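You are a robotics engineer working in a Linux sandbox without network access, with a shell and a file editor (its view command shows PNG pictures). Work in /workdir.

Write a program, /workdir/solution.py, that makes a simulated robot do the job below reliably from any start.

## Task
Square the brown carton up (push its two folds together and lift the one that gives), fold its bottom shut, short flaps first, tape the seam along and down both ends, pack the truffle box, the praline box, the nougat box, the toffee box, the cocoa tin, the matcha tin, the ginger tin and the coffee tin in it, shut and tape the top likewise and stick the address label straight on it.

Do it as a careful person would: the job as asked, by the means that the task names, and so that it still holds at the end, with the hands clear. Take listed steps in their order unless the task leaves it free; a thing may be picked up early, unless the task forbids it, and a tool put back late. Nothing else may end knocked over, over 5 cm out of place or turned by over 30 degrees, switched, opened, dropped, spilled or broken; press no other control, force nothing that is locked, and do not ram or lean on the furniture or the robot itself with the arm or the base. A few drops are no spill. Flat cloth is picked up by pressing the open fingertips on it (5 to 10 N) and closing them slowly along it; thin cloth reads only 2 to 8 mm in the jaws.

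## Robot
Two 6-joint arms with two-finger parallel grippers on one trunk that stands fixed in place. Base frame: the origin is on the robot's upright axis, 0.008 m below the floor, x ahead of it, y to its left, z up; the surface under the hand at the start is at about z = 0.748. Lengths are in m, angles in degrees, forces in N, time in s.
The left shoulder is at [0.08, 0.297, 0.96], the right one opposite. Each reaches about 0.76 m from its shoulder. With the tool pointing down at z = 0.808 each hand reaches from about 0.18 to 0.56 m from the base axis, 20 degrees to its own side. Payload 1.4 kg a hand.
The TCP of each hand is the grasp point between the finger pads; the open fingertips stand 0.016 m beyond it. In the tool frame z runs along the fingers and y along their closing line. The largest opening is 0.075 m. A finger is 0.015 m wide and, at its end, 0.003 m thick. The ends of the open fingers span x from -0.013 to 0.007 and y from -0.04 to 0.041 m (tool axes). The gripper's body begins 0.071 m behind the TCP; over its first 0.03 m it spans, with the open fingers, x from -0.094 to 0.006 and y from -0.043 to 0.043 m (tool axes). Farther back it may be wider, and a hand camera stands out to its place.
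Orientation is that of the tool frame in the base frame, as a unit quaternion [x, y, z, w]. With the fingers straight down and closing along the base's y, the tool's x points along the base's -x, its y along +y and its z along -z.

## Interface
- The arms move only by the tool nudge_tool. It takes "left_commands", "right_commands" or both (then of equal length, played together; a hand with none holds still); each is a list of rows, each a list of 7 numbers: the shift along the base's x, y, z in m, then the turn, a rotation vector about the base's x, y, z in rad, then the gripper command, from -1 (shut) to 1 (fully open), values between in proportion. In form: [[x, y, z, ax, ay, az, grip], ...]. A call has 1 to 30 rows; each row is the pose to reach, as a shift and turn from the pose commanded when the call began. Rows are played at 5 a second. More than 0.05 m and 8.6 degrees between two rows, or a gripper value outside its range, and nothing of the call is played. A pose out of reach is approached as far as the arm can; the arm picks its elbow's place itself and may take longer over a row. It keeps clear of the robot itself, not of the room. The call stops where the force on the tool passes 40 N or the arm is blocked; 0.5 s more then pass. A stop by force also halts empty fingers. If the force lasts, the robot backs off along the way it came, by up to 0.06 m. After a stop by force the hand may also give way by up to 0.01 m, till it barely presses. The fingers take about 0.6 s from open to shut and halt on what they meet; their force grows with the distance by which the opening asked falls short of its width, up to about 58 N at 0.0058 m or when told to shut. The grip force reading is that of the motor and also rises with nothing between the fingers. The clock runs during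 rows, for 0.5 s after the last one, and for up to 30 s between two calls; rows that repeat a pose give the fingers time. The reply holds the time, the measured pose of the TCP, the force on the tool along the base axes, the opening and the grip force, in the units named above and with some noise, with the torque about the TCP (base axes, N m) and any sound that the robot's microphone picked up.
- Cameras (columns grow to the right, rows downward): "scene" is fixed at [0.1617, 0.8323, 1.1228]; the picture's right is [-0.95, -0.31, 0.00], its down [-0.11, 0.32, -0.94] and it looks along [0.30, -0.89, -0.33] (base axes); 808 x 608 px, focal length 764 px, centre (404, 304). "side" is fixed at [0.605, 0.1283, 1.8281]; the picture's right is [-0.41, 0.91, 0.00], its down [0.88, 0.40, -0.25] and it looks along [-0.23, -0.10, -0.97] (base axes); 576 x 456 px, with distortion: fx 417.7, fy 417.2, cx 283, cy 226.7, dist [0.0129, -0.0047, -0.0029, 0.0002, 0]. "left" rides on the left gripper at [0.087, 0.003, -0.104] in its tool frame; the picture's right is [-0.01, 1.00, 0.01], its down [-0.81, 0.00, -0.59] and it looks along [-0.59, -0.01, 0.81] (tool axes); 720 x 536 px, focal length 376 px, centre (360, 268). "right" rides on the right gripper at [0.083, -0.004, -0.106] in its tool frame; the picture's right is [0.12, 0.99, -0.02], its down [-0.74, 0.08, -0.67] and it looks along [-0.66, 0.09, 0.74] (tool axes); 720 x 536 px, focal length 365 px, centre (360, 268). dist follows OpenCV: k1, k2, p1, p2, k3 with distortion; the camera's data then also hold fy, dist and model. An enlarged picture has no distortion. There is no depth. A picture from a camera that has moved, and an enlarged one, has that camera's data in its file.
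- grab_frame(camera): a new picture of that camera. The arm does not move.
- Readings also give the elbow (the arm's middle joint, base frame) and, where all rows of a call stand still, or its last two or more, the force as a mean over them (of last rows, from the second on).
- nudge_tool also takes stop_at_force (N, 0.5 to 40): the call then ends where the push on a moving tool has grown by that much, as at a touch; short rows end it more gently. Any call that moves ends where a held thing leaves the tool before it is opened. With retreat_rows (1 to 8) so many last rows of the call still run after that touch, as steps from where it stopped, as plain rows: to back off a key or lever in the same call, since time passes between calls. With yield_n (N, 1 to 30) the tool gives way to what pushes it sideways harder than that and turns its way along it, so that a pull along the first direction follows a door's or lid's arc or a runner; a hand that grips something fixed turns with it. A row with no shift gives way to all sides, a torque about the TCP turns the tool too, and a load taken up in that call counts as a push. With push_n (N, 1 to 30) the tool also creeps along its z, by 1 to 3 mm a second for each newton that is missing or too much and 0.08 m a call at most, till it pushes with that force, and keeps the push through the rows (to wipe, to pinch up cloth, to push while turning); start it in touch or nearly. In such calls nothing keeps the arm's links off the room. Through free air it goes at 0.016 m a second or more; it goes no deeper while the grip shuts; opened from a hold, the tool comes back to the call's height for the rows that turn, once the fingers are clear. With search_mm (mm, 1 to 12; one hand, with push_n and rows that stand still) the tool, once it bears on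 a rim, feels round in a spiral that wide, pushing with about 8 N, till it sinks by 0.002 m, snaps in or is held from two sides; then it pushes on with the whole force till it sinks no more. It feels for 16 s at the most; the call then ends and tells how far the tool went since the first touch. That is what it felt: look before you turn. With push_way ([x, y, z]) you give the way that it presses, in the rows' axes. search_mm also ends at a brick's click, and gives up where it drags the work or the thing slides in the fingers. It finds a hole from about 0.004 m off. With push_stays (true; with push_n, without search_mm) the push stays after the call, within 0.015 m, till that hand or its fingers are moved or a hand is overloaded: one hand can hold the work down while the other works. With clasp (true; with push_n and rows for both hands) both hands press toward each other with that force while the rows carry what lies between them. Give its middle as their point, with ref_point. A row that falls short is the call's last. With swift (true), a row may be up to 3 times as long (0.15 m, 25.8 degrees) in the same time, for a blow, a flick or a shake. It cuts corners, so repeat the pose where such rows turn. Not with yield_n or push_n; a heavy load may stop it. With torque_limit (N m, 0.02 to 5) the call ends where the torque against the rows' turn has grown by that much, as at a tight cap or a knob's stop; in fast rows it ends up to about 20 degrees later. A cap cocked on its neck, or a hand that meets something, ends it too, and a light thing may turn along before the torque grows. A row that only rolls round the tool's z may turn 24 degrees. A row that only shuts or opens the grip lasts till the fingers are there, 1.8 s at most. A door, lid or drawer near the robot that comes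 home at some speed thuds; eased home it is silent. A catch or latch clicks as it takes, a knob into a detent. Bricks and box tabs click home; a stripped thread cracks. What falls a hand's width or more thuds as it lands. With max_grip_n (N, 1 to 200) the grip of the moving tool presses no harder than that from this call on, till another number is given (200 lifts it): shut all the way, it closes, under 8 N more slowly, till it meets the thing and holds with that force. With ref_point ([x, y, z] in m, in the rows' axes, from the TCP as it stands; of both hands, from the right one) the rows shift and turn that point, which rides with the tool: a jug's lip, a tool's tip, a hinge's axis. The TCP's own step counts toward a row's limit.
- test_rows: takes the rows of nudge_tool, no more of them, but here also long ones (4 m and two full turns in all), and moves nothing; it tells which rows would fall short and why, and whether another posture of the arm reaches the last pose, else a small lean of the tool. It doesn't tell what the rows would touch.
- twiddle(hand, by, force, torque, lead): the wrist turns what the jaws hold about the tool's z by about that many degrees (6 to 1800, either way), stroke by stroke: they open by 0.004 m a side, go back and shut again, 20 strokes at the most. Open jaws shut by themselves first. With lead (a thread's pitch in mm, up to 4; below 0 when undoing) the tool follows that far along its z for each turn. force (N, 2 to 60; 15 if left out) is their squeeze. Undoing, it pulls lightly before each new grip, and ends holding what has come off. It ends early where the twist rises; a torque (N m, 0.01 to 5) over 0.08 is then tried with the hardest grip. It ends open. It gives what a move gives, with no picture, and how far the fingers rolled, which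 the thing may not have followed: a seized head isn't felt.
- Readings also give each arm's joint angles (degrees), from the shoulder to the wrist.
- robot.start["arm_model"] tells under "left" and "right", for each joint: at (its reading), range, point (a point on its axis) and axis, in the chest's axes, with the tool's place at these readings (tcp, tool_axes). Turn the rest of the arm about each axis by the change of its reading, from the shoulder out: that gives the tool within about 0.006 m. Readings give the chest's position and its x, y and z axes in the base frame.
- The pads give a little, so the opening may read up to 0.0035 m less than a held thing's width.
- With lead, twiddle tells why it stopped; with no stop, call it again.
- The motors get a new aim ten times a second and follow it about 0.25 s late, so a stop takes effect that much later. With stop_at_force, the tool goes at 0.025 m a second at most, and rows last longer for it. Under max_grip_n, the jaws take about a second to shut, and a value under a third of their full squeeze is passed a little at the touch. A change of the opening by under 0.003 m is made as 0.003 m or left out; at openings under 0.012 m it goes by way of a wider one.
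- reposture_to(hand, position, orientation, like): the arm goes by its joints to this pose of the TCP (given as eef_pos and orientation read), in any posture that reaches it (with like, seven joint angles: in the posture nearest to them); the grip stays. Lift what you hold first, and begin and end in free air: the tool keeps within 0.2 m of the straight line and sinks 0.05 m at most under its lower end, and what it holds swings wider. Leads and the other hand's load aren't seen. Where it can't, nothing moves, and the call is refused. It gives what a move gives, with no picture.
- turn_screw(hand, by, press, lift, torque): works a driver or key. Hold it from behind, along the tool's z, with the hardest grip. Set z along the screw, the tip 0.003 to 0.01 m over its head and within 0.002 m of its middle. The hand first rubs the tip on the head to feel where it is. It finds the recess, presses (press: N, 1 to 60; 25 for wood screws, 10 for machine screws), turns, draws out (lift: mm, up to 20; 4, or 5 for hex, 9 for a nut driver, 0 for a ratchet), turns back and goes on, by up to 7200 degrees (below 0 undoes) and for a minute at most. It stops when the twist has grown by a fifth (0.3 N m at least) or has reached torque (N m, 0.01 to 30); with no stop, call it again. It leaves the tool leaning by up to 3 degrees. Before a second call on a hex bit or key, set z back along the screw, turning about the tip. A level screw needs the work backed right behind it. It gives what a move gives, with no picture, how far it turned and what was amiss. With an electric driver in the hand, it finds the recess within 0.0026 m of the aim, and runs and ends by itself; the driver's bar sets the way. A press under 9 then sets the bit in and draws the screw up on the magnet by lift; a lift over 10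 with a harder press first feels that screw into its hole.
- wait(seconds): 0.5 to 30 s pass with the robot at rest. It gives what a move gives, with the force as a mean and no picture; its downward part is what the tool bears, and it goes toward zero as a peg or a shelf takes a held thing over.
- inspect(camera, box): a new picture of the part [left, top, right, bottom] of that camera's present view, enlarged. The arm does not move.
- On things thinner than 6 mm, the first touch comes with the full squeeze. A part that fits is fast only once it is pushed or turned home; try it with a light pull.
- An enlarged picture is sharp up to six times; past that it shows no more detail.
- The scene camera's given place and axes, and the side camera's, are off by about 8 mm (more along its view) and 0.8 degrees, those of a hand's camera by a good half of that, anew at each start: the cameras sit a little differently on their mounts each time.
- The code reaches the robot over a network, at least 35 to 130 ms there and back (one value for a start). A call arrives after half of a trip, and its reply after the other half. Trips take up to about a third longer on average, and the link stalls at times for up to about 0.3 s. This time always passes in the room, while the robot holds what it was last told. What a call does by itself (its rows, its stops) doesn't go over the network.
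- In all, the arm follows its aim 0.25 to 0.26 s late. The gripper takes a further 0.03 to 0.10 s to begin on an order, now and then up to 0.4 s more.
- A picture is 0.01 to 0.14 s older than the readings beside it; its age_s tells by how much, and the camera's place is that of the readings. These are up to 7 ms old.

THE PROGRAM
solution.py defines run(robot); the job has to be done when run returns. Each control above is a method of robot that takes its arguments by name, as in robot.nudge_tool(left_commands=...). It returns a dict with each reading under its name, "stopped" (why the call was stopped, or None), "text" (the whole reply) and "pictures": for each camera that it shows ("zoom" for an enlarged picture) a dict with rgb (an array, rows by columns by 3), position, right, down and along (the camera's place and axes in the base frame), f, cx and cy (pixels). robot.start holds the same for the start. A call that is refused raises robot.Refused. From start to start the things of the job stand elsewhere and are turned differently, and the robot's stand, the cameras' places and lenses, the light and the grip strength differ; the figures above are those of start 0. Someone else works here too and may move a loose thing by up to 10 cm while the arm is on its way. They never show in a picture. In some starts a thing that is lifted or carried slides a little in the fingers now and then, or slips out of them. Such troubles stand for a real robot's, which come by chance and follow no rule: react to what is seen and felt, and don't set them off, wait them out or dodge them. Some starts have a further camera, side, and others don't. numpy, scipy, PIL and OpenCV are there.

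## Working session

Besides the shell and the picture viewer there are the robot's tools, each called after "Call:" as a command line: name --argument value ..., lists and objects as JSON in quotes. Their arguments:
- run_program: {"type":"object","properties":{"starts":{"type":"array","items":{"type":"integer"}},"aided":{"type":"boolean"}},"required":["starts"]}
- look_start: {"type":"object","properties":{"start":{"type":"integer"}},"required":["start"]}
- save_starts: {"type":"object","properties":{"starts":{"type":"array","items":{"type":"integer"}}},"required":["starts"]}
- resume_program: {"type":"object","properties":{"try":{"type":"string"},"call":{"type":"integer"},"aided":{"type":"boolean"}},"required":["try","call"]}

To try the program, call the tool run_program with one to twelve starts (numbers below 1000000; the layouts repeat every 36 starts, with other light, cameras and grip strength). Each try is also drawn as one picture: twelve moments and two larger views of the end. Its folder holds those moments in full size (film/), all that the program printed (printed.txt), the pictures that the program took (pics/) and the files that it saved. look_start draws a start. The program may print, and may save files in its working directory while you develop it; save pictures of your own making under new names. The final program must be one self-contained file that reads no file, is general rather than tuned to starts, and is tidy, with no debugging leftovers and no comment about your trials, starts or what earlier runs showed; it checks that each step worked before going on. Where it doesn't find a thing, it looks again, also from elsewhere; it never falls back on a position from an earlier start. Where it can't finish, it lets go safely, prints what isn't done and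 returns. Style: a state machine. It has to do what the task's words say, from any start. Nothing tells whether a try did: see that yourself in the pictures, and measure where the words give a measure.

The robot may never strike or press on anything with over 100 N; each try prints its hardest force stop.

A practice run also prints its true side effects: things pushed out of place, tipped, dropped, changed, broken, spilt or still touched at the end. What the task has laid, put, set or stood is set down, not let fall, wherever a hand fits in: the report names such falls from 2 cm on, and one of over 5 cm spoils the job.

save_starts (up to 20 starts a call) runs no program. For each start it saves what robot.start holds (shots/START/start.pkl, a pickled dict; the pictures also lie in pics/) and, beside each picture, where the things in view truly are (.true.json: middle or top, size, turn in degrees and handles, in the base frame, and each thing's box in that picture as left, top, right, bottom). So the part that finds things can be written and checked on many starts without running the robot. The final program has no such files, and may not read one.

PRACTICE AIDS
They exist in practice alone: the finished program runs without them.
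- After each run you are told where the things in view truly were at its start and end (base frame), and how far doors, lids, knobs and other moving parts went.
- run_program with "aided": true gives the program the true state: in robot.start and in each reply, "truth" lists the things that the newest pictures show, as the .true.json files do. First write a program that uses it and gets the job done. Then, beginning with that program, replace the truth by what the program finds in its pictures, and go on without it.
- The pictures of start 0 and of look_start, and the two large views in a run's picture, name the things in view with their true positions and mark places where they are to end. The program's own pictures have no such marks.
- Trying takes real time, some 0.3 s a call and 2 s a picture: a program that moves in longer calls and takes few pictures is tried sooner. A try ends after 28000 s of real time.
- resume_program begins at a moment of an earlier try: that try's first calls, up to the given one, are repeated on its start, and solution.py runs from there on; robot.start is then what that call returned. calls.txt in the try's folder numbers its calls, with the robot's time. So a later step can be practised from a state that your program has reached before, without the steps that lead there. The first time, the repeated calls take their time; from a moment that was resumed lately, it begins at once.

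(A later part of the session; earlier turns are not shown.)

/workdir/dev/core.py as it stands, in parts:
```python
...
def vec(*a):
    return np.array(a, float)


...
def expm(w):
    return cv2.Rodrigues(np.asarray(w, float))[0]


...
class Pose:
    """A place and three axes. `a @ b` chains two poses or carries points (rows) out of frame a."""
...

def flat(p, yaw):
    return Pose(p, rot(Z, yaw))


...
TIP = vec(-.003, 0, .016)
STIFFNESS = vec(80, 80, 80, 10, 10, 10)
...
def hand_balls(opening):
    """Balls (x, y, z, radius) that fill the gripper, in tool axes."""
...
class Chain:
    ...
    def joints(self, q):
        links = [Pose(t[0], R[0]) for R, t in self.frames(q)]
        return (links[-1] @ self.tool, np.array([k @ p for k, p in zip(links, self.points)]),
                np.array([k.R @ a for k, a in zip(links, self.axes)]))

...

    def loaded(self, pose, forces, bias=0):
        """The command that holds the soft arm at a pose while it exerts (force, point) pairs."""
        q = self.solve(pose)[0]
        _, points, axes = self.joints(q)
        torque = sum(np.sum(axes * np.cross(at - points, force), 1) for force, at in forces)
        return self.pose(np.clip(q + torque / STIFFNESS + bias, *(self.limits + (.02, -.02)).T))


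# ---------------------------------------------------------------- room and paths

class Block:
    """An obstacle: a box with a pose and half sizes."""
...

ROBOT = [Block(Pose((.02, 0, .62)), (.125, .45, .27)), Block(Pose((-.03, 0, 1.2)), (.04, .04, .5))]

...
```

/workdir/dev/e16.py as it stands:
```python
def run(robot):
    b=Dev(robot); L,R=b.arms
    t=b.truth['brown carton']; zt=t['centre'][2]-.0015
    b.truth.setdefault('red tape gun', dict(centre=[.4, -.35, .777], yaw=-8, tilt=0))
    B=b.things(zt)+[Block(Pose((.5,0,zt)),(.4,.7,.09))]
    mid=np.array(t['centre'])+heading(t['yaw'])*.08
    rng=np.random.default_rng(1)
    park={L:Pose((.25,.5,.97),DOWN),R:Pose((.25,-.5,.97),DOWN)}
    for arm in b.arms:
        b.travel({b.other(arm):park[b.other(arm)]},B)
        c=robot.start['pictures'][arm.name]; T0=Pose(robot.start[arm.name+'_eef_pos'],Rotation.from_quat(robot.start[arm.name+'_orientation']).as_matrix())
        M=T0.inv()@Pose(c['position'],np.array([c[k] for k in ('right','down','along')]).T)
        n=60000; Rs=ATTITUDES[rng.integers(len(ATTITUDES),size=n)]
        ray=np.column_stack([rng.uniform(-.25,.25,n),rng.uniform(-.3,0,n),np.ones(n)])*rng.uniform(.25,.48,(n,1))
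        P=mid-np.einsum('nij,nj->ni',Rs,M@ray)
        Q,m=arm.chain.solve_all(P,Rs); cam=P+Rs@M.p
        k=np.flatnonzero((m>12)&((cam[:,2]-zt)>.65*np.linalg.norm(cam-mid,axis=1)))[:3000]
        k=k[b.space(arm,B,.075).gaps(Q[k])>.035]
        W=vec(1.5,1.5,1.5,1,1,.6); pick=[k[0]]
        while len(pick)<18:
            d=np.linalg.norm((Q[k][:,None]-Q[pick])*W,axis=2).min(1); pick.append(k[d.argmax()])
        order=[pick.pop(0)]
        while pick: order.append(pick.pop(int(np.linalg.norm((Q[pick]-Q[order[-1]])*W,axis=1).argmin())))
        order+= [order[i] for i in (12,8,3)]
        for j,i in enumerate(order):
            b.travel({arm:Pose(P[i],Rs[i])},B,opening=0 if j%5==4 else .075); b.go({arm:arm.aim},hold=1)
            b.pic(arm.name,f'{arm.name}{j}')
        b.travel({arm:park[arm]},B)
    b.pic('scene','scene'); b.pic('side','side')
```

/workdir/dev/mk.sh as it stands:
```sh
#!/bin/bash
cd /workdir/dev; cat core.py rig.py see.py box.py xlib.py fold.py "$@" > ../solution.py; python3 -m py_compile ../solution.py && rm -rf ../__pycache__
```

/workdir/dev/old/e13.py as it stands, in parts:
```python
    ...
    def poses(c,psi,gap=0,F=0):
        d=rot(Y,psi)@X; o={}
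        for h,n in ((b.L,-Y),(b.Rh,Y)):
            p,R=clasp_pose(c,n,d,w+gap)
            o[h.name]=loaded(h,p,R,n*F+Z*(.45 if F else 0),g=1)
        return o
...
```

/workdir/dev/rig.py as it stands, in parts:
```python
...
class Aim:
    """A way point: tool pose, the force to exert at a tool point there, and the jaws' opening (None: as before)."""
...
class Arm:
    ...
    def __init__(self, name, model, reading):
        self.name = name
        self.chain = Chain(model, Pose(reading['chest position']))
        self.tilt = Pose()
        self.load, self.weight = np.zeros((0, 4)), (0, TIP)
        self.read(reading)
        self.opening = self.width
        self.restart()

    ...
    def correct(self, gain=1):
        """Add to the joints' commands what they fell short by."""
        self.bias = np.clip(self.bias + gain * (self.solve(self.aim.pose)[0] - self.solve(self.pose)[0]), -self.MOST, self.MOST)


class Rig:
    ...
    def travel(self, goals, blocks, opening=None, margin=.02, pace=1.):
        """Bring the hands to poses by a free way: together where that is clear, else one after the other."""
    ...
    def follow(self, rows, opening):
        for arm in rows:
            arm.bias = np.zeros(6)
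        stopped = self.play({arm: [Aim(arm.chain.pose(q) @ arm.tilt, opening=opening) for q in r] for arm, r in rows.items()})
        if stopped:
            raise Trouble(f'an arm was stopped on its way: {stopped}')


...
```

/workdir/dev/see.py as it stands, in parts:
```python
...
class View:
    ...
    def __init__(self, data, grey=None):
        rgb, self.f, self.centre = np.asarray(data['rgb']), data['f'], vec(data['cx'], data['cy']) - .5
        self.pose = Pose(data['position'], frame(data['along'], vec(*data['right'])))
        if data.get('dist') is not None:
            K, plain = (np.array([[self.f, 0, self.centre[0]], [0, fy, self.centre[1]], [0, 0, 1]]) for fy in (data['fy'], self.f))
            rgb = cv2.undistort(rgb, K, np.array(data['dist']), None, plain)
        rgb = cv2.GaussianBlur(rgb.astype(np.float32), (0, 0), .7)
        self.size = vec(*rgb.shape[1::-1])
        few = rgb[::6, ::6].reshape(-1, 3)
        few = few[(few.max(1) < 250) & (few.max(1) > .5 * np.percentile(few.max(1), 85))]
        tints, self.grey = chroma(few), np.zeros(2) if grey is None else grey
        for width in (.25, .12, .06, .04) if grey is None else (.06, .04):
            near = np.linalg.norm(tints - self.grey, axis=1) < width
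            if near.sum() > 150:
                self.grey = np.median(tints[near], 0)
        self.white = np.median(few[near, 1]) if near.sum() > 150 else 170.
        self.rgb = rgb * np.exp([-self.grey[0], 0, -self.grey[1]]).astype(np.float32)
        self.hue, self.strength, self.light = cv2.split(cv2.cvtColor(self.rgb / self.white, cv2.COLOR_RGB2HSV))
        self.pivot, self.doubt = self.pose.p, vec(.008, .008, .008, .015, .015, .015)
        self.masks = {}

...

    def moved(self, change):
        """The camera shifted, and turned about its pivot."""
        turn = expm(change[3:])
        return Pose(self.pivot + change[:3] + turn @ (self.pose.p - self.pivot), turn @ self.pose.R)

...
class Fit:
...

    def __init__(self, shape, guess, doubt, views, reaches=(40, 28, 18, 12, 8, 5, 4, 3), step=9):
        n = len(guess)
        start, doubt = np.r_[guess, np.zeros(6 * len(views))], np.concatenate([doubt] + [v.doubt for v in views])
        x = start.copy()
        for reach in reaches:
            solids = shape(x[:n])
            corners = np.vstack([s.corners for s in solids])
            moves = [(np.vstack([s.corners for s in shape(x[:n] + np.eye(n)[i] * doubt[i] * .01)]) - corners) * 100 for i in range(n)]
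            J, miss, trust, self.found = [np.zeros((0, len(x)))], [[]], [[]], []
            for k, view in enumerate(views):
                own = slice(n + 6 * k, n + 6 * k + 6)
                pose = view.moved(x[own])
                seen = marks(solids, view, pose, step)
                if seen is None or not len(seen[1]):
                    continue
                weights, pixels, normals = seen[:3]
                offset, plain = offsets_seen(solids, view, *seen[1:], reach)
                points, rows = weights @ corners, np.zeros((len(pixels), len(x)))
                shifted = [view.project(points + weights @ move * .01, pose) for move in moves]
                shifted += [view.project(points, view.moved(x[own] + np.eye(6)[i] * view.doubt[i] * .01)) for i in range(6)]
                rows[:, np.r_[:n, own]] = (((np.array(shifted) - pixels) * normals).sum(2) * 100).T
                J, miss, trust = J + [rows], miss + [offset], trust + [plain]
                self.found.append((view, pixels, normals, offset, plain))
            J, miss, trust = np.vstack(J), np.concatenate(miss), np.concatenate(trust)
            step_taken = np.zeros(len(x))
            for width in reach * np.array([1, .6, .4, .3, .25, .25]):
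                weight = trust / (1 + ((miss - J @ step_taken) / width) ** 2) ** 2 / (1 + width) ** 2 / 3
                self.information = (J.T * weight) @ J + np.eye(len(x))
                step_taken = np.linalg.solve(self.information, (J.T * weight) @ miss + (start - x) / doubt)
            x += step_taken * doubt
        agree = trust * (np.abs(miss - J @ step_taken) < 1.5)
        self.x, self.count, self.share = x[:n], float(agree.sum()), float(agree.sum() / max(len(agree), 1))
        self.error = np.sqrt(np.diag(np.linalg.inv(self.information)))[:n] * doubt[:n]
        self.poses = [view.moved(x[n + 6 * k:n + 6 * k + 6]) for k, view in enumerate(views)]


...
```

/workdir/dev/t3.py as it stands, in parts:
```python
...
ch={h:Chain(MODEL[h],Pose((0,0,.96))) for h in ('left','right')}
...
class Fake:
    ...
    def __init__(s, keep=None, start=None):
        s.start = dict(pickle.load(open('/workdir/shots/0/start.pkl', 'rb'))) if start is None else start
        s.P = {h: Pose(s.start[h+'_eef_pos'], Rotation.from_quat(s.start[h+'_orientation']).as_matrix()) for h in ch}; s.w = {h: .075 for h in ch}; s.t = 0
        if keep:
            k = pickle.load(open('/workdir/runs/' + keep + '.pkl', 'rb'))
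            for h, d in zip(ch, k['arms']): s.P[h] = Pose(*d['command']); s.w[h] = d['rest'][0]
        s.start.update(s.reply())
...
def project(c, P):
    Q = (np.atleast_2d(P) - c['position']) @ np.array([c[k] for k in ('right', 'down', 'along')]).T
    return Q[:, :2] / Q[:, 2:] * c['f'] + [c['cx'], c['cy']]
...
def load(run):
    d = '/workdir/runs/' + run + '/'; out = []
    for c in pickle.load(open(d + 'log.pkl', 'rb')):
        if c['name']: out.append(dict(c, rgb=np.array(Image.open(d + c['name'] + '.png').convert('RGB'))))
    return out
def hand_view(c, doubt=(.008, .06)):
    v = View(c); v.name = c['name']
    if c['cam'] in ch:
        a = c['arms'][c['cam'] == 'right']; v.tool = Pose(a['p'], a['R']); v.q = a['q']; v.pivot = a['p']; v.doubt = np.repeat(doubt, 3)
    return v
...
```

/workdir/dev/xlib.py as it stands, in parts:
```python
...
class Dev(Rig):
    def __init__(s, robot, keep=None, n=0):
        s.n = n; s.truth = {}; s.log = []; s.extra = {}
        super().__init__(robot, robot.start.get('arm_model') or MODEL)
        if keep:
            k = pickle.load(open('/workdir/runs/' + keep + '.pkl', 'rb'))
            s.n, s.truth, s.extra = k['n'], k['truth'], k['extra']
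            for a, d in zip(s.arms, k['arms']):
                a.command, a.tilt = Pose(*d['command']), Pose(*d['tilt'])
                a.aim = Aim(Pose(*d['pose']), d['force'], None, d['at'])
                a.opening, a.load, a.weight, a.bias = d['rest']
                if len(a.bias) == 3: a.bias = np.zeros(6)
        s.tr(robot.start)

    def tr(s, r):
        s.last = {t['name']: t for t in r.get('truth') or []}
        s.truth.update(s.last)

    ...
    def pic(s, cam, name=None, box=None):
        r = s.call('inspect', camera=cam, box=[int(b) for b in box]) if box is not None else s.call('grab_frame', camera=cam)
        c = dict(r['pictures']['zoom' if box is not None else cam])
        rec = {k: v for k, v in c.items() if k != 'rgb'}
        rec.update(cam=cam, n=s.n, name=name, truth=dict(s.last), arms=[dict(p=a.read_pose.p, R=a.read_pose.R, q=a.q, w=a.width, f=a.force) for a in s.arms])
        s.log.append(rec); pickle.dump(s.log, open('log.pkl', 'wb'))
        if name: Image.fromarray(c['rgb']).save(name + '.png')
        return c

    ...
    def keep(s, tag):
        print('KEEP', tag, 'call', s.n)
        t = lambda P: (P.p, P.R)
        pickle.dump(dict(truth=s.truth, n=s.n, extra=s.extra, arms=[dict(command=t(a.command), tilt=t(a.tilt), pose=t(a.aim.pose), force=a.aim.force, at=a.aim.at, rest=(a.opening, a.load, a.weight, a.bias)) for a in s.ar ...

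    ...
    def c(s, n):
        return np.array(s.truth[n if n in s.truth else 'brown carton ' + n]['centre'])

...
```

```bash
cd /workdir/dev
python3 - <<'E'
s=open('core.py').read()
s=s.replace("Block(Pose((-.03, 0, 1.2)), (.04, .04, .5))","Block(Pose((-.03, 0, 1.2)), (.075, .075, .5))")
a=s.index("    def loaded"); b=s.index("# ---------------------------------------------------------------- room")
s=s[:a]+'''    def strain(self, q, forces):
        """How far the soft joints give while the arm exerts (force, point) pairs."""
        _, points, axes = self.joints(q)
        return sum(np.sum(axes * np.cross(at - points, force), 1) for force, at in forces) / STIFFNESS


'''+s[b:]
s=s.replace('''def flat(p, yaw):''','''def twist(x):
    return Pose(x[:3], expm(x[3:]))


def flat(p, yaw):''')
open('core.py','w').write(s)
s=open('rig.py').read()
a=s.index("        self.tilt = Pose()"); b=s.index("    def lag")
s=s[:a]+'''        self.offsets, self.mount = np.zeros(6), Pose()
        self.load, self.weight = np.zeros((0, 4)), (0, TIP)
        self.read(reading)
        self.opening = self.width
        self.restart()

    def read(self, reading):
        key = self.name + '_'
        self.read_pose = Pose(reading[key + 'eef_pos'], Rotation.from_quat(reading[key + 'orientation']).as_matrix())
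        self.read_q = self.solve(self.read_pose)[0]
        self.force = np.array(reading.get(key + 'mean force', reading[key + 'ft_force']))
        self.width, self.squeeze = reading[key + 'gripper_width'], reading[key + 'gripper_force']

    def restart(self):
        """After a stop the arm is told to stay where it is."""
        self.command, self.aim, self.bias = self.read_pose, Aim(self.pose), np.zeros(6)

    @property
    def q(self):
        return self.read_q + self.offsets

    @property
    def pose(self):
        return self.chain.pose(self.q)

    def solve(self, pose):
        return self.chain.solve(pose)

    def reach(self, pose):
        return self.solve(pose)[1]

    def hand(self, opening=None):
        return np.vstack([hand_balls(self.width if opening is None else opening), self.load])

    def balls(self, q=None):
        return self.chain.balls(self.q if q is None else q, self.hand())

    def row(self, aim):
        """The command that brings the soft arm, with its offsets, to an aim."""
        q = self.solve(aim.pose)[0]
        strain = self.chain.strain(q, [(aim.force, aim.pose @ aim.at), (Z * self.weight[0], aim.pose @ self.weight[1])])
        return self.chain.pose(np.clip(q + strain + self.bias - self.offsets, *(self.chain.limits + (.02, -.02)).T))

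'''+s[b:]
s=s.replace("self.solve(self.aim.pose)[0] - self.solve(self.pose)[0]","self.solve(self.aim.pose)[0] - self.q").replace("arm.chain.pose(q) @ arm.tilt","arm.chain.pose(q)")
open('rig.py','w').write(s)

s=open('see.py').read()
s=s.replace("self.pivot, self.doubt = self.pose.p, vec(.008, .008, .008, .015, .015, .015)","self.focus, self.doubt = 0, np.repeat([.0015, .003], 3)")
s=s.replace('''    def moved(self, change):
        """The camera shifted, and turned about its pivot."""
        turn = expm(change[3:])
        return Pose(self.pivot + change[:3] + turn @ (self.pose.p - self.pivot), turn @ self.pose.R)''','''    def moved(self, pose, change):
        """The camera shifted, and turned about the point that it is surest of."""
        return pose @ Pose(Z * self.focus) @ twist(change) @ Pose(-Z * self.focus)''')
s=s.replace("step=9):\n        n = len(guess)","step=9, cameras=None):\n        n, cameras = len(guess), cameras or (lambda x: [view.pose for view in views])")
s=s.replace('''            moves = [(np.vstack([s.corners for s in shape(x[:n] + np.eye(n)[i] * doubt[i] * .01)]) - corners) * 100 for i in range(n)]''','''            poses = cameras(x[:n])
            varied = [(np.vstack([s.corners for s in shape(y)]), cameras(y)) for y in x[:n] + np.diag(doubt[:n]) * .01]''')
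s=s.replace("pose = view.moved(x[own])","pose = view.moved(poses[k], x[own])")
s=s.replace("[view.project(points + weights @ move * .01, pose) for move in moves]","[view.project(weights @ c, view.moved(p[k], x[own])) for c, p in varied]")
s=s.replace("[view.project(points, view.moved(x[own] + np.eye(6)[i] * view.doubt[i] * .01)) for i in range(6)]","[view.project(points, view.moved(poses[k], y)) for y in x[own] + np.diag(view.doubt) * .01]")
s=s.replace("[view.moved(x[n + 6 * k:n + 6 * k + 6]) for k, view in enumerate(views)]","[view.moved(*k) for view, k in zip(views, zip(cameras(self.x), x[n:].reshape(-1, 6)))]")
open('see.py','w').write(s)

s=open('xlib.py').read()
s=s.replace("a.command, a.tilt = Pose(*d['command']), Pose(*d['tilt'])","a.command = Pose(*d['command'])").replace("tilt=t(a.tilt), ","offsets=a.offsets, ")
s=s.replace("def __init__(s, robot, keep=None, n=0):","def __init__(s, robot, keep=None, n=0, cal=None):")
s=s.replace("        s.tr(robot.start)\n\n","""        if cal is not None:
            for a in s.arms:
                a.offsets, m = pickle.load(open(f'/workdir/dev/cal{cal}.pkl', 'rb'))[a.name]; a.mount = twist(m)
                if not keep or 'offsets' not in k['arms'][0] or not k['arms'][0]['offsets'].any():
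                    a.aim = Aim(a.chain.pose(a.solve(a.aim.pose)[0] + a.offsets), a.aim.force, None, a.aim.at)
        s.tr(robot.start)

""",1)
s=s.replace("q=a.q, w","q=a.read_q, w")
open('xlib.py','w').write(s)
s=open('t3.py').read()
s=s.replace("v.q = a['q']; v.pivot = a['p'];","v.q = ch[c['cam']].solve(v.tool)[0]; v.cam = c['cam']; v.focus = .13;")
open('t3.py','w').write(s)
s=open('e16.py').read()
s=s.replace("for arm in b.arms:\n        b.travel({b.other","for arm in [R]:\n        b.travel({b.other").replace("while len(pick)<18","while len(pick)<14")
open('e16.py','w').write(s)
E
./mk.sh e16.py
```

```text
(no output)
```

Call:
run_program --starts '[0]' --aided true

```text
start 0: the program crashed; ended at 75 s after 50 calls; force stops 0; side effects: none; picture: runs/046_start0/film.png
truly, at the start (base frame, m): brown carton middle [0.387, 0.045, 0.749], turned -89.0 degrees; truffle box middle [0.423, 0.257, 0.766], turned -152.0 degrees; brown carton inside top [0.343, 0.044, 0.831], turned -89.0 degrees; praline box middle [0.328, 0.382, 0.766], turned 79.0 degrees; nougat box middle [0.602, 0.26, 0.766], turned 83.0 degrees; toffee box middle [0.51, 0.197, 0.766], turned -107.0 degrees; cocoa tin middle [0.322, 0.272, 0.766], turned 84.0 degrees; matcha tin middle [0.476, 0.336, 0.766], turned -6.0 degrees; ginger tin middle [0.392, 0.38, 0.766], turned 173.0 degrees; coffee tin middle [0.311, 0.206, 0.766], turned 79.0 degrees; address label middle [0.366, -0.559, 0.823], turned -68.0 degrees; brown carton back bottom flap middle [0.3, -0.117, 0.759], turned to 0.0 degrees (shut 90.0, open 0.0); brown carton front bottom flap middle [0.296, 0.043, 0.749], turned to 0.0 degrees (shut 90.0, open 0.0); brown carton left bottom flap middle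 [0.299, 0.078, 0.756], turned to 0.0 degrees (shut 90.0, open 0.0); brown carton back wall middle [0.391, -0.115, 0.759], turned to 178.0 degrees (shut 90.0, open 0.0); brown carton left wall middle [0.387, 0.08, 0.756], turned to 2.0 degrees (shut 90.0, open 0.0)
truly, at the end (base frame, m): brown carton middle [0.387, 0.045, 0.749], turned -89.0 degrees; truffle box middle [0.423, 0.257, 0.766], turned -152.0 degrees; brown carton inside top [0.343, 0.044, 0.831], turned -89.0 degrees; praline box middle [0.328, 0.382, 0.766], turned 79.0 degrees; nougat box middle [0.602, 0.26, 0.766], turned 83.0 degrees; toffee box middle [0.51, 0.197, 0.766], turned -107.0 degrees; cocoa tin middle [0.322, 0.272, 0.766], turned 84.0 degrees; matcha tin middle [0.476, 0.336, 0.766], turned -6.0 degrees; ginger tin middle [0.392, 0.38, 0.766], turned 173.0 degrees; coffee tin middle [0.311, 0.206, 0.766], turned 79.0 degrees; address label middle [0.366, -0.559, 0.823], turned -68.0 degrees; brown carton right bottom flap middle [0.305, -0.152, 0.752], turned to -0.0 degrees (shut 90.0, open 0.0); brown carton back bottom flap middle [0.3, -0.117, 0.759], turned to 0.0 degrees (shut 90.0, open 0.0); brown carton right wall middle [0.392, -0.15, 0.752], turned to 2.0 degrees (shut 90.0, open 0.0); brown carton back wall middle [0.391, -0.115, 0.759], turned to 178.0 degrees (shut 90.0, open 0.0); red tape gun middle [0.37, -0.36, 0.777], turned -11.0 degrees
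truly, parts that move: brown carton back bottom flap turns from 90 (shut) to 0 (open) degrees: 0 at the start, 0 to 0 on the way, 0 at the end; brown carton front bottom flap turns from 90 (shut) to 0 (open) degrees: 0 at the start, 0 to 0 on the way, 0 at the end; brown carton left bottom flap turns from 90 (shut) to 0 (open) degrees: 0 at the start, 0 to 0 on the way, 0 at the end; brown carton back wall turns from 90 (shut) to 0 (open) degrees: 178 at the start, 178 to 178 on the way, 178 at the end; brown carton left wall turns from 90 (shut) to 0 (open) degrees: 2 at the start, 2 to 2 on the way, 2 at the end; brown carton back top flap turns from 90 (shut) to 0 (open) degrees: 0 at the start, 0 to 0 on the way, 0 at the end; brown carton right bottom flap turns from 90 (shut) to 0 (open) degrees: -0 at the start, -0 to -0 on the way, -0 at the end; brown carton right wall turns from 90 (shut) to 0 (open) degrees: 2 at the start, 2 to 2 on the way, 2 at the end
  !! 50 None ["right hand out of reach, approached as far as the arm can: row 21 (row 21: the arm would meet the robot's body; short by 0.011 m and 9.0 degrees)"]
Traceback (most recent call last):
  File "solution.py", line 1037, in run
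    b.travel({arm:Pose(P[i],Rs[i])},B,opening=0 if j%5==4 else .075); b.go({arm:arm.aim},hold=1)
    ~~~~~~~~^^^^^^^^^^^^^^^^^^^^^^^^^^^^^^^^^^^^^^^^^^^^^^^^^^^^^^^^
  File "solution.py", line 491, in travel
    self.follow({arm: joint_rows(arm.chain, way, pace)}, opening)
    ~~~~~~~~~~~^^^^^^^^^^^^^^^^^^^^^^^^^^^^^^^^^^^^^^^^^^^^^^^^^^
  File "solution.py", line 499, in follow
    raise Trouble(f'an arm was stopped on its way: {stopped}')
<run_path>.Trouble: an arm was stopped on its way: out of reach
```

```bash
cd /workdir; ls; ls dev; wc -l dev/*.py; ls runs | tail -20
```

```text
dev
pics
runs
shots
solution.py
start0
box.py
core.py
crop.py
e1.py
e10.py
e11.py
e12.py
e13.py
e14.py
e15.py
e16.py
e2.py
e3.py
e4.py
e5.py
e6.py
e7.py
e8.py
e9.py
fold.py
grid.py
hull.py
lay.py
mk.sh
old
q
rig.py
see.py
t1.py
t2.py
t3.py
t4.py
t5.py
v.sh
xlib.py
   67 dev/box.py
  289 dev/core.py
   10 dev/crop.py
   30 dev/e1.py
   23 dev/e10.py
   20 dev/e11.py
   12 dev/e12.py
   11 dev/e13.py
   12 dev/e14.py
   10 dev/e15.py
   30 dev/e16.py
   25 dev/e2.py
   21 dev/e3.py
   23 dev/e4.py
   19 dev/e5.py
   30 dev/e6.py
   18 dev/e7.py
   26 dev/e8.py
   21 dev/e9.py
  114 dev/fold.py
   13 dev/grid.py
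   12 dev/hull.py
   25 dev/lay.py
  222 dev/rig.py
  205 dev/see.py
   27 dev/t1.py
   35 dev/t2.py
   70 dev/t3.py
   19 dev/t4.py
   25 dev/t5.py
  113 dev/xlib.py
 1577 total
028_start0
029_start0
030_start0
031_start0
032_start0
033_start0
034_start0
035_start0
036_start0
037_start0
038_start0
039_start0
040_start0
041_start0
042_start0
043_start0
044_start0
045_start0
045_start6
046_start0
```

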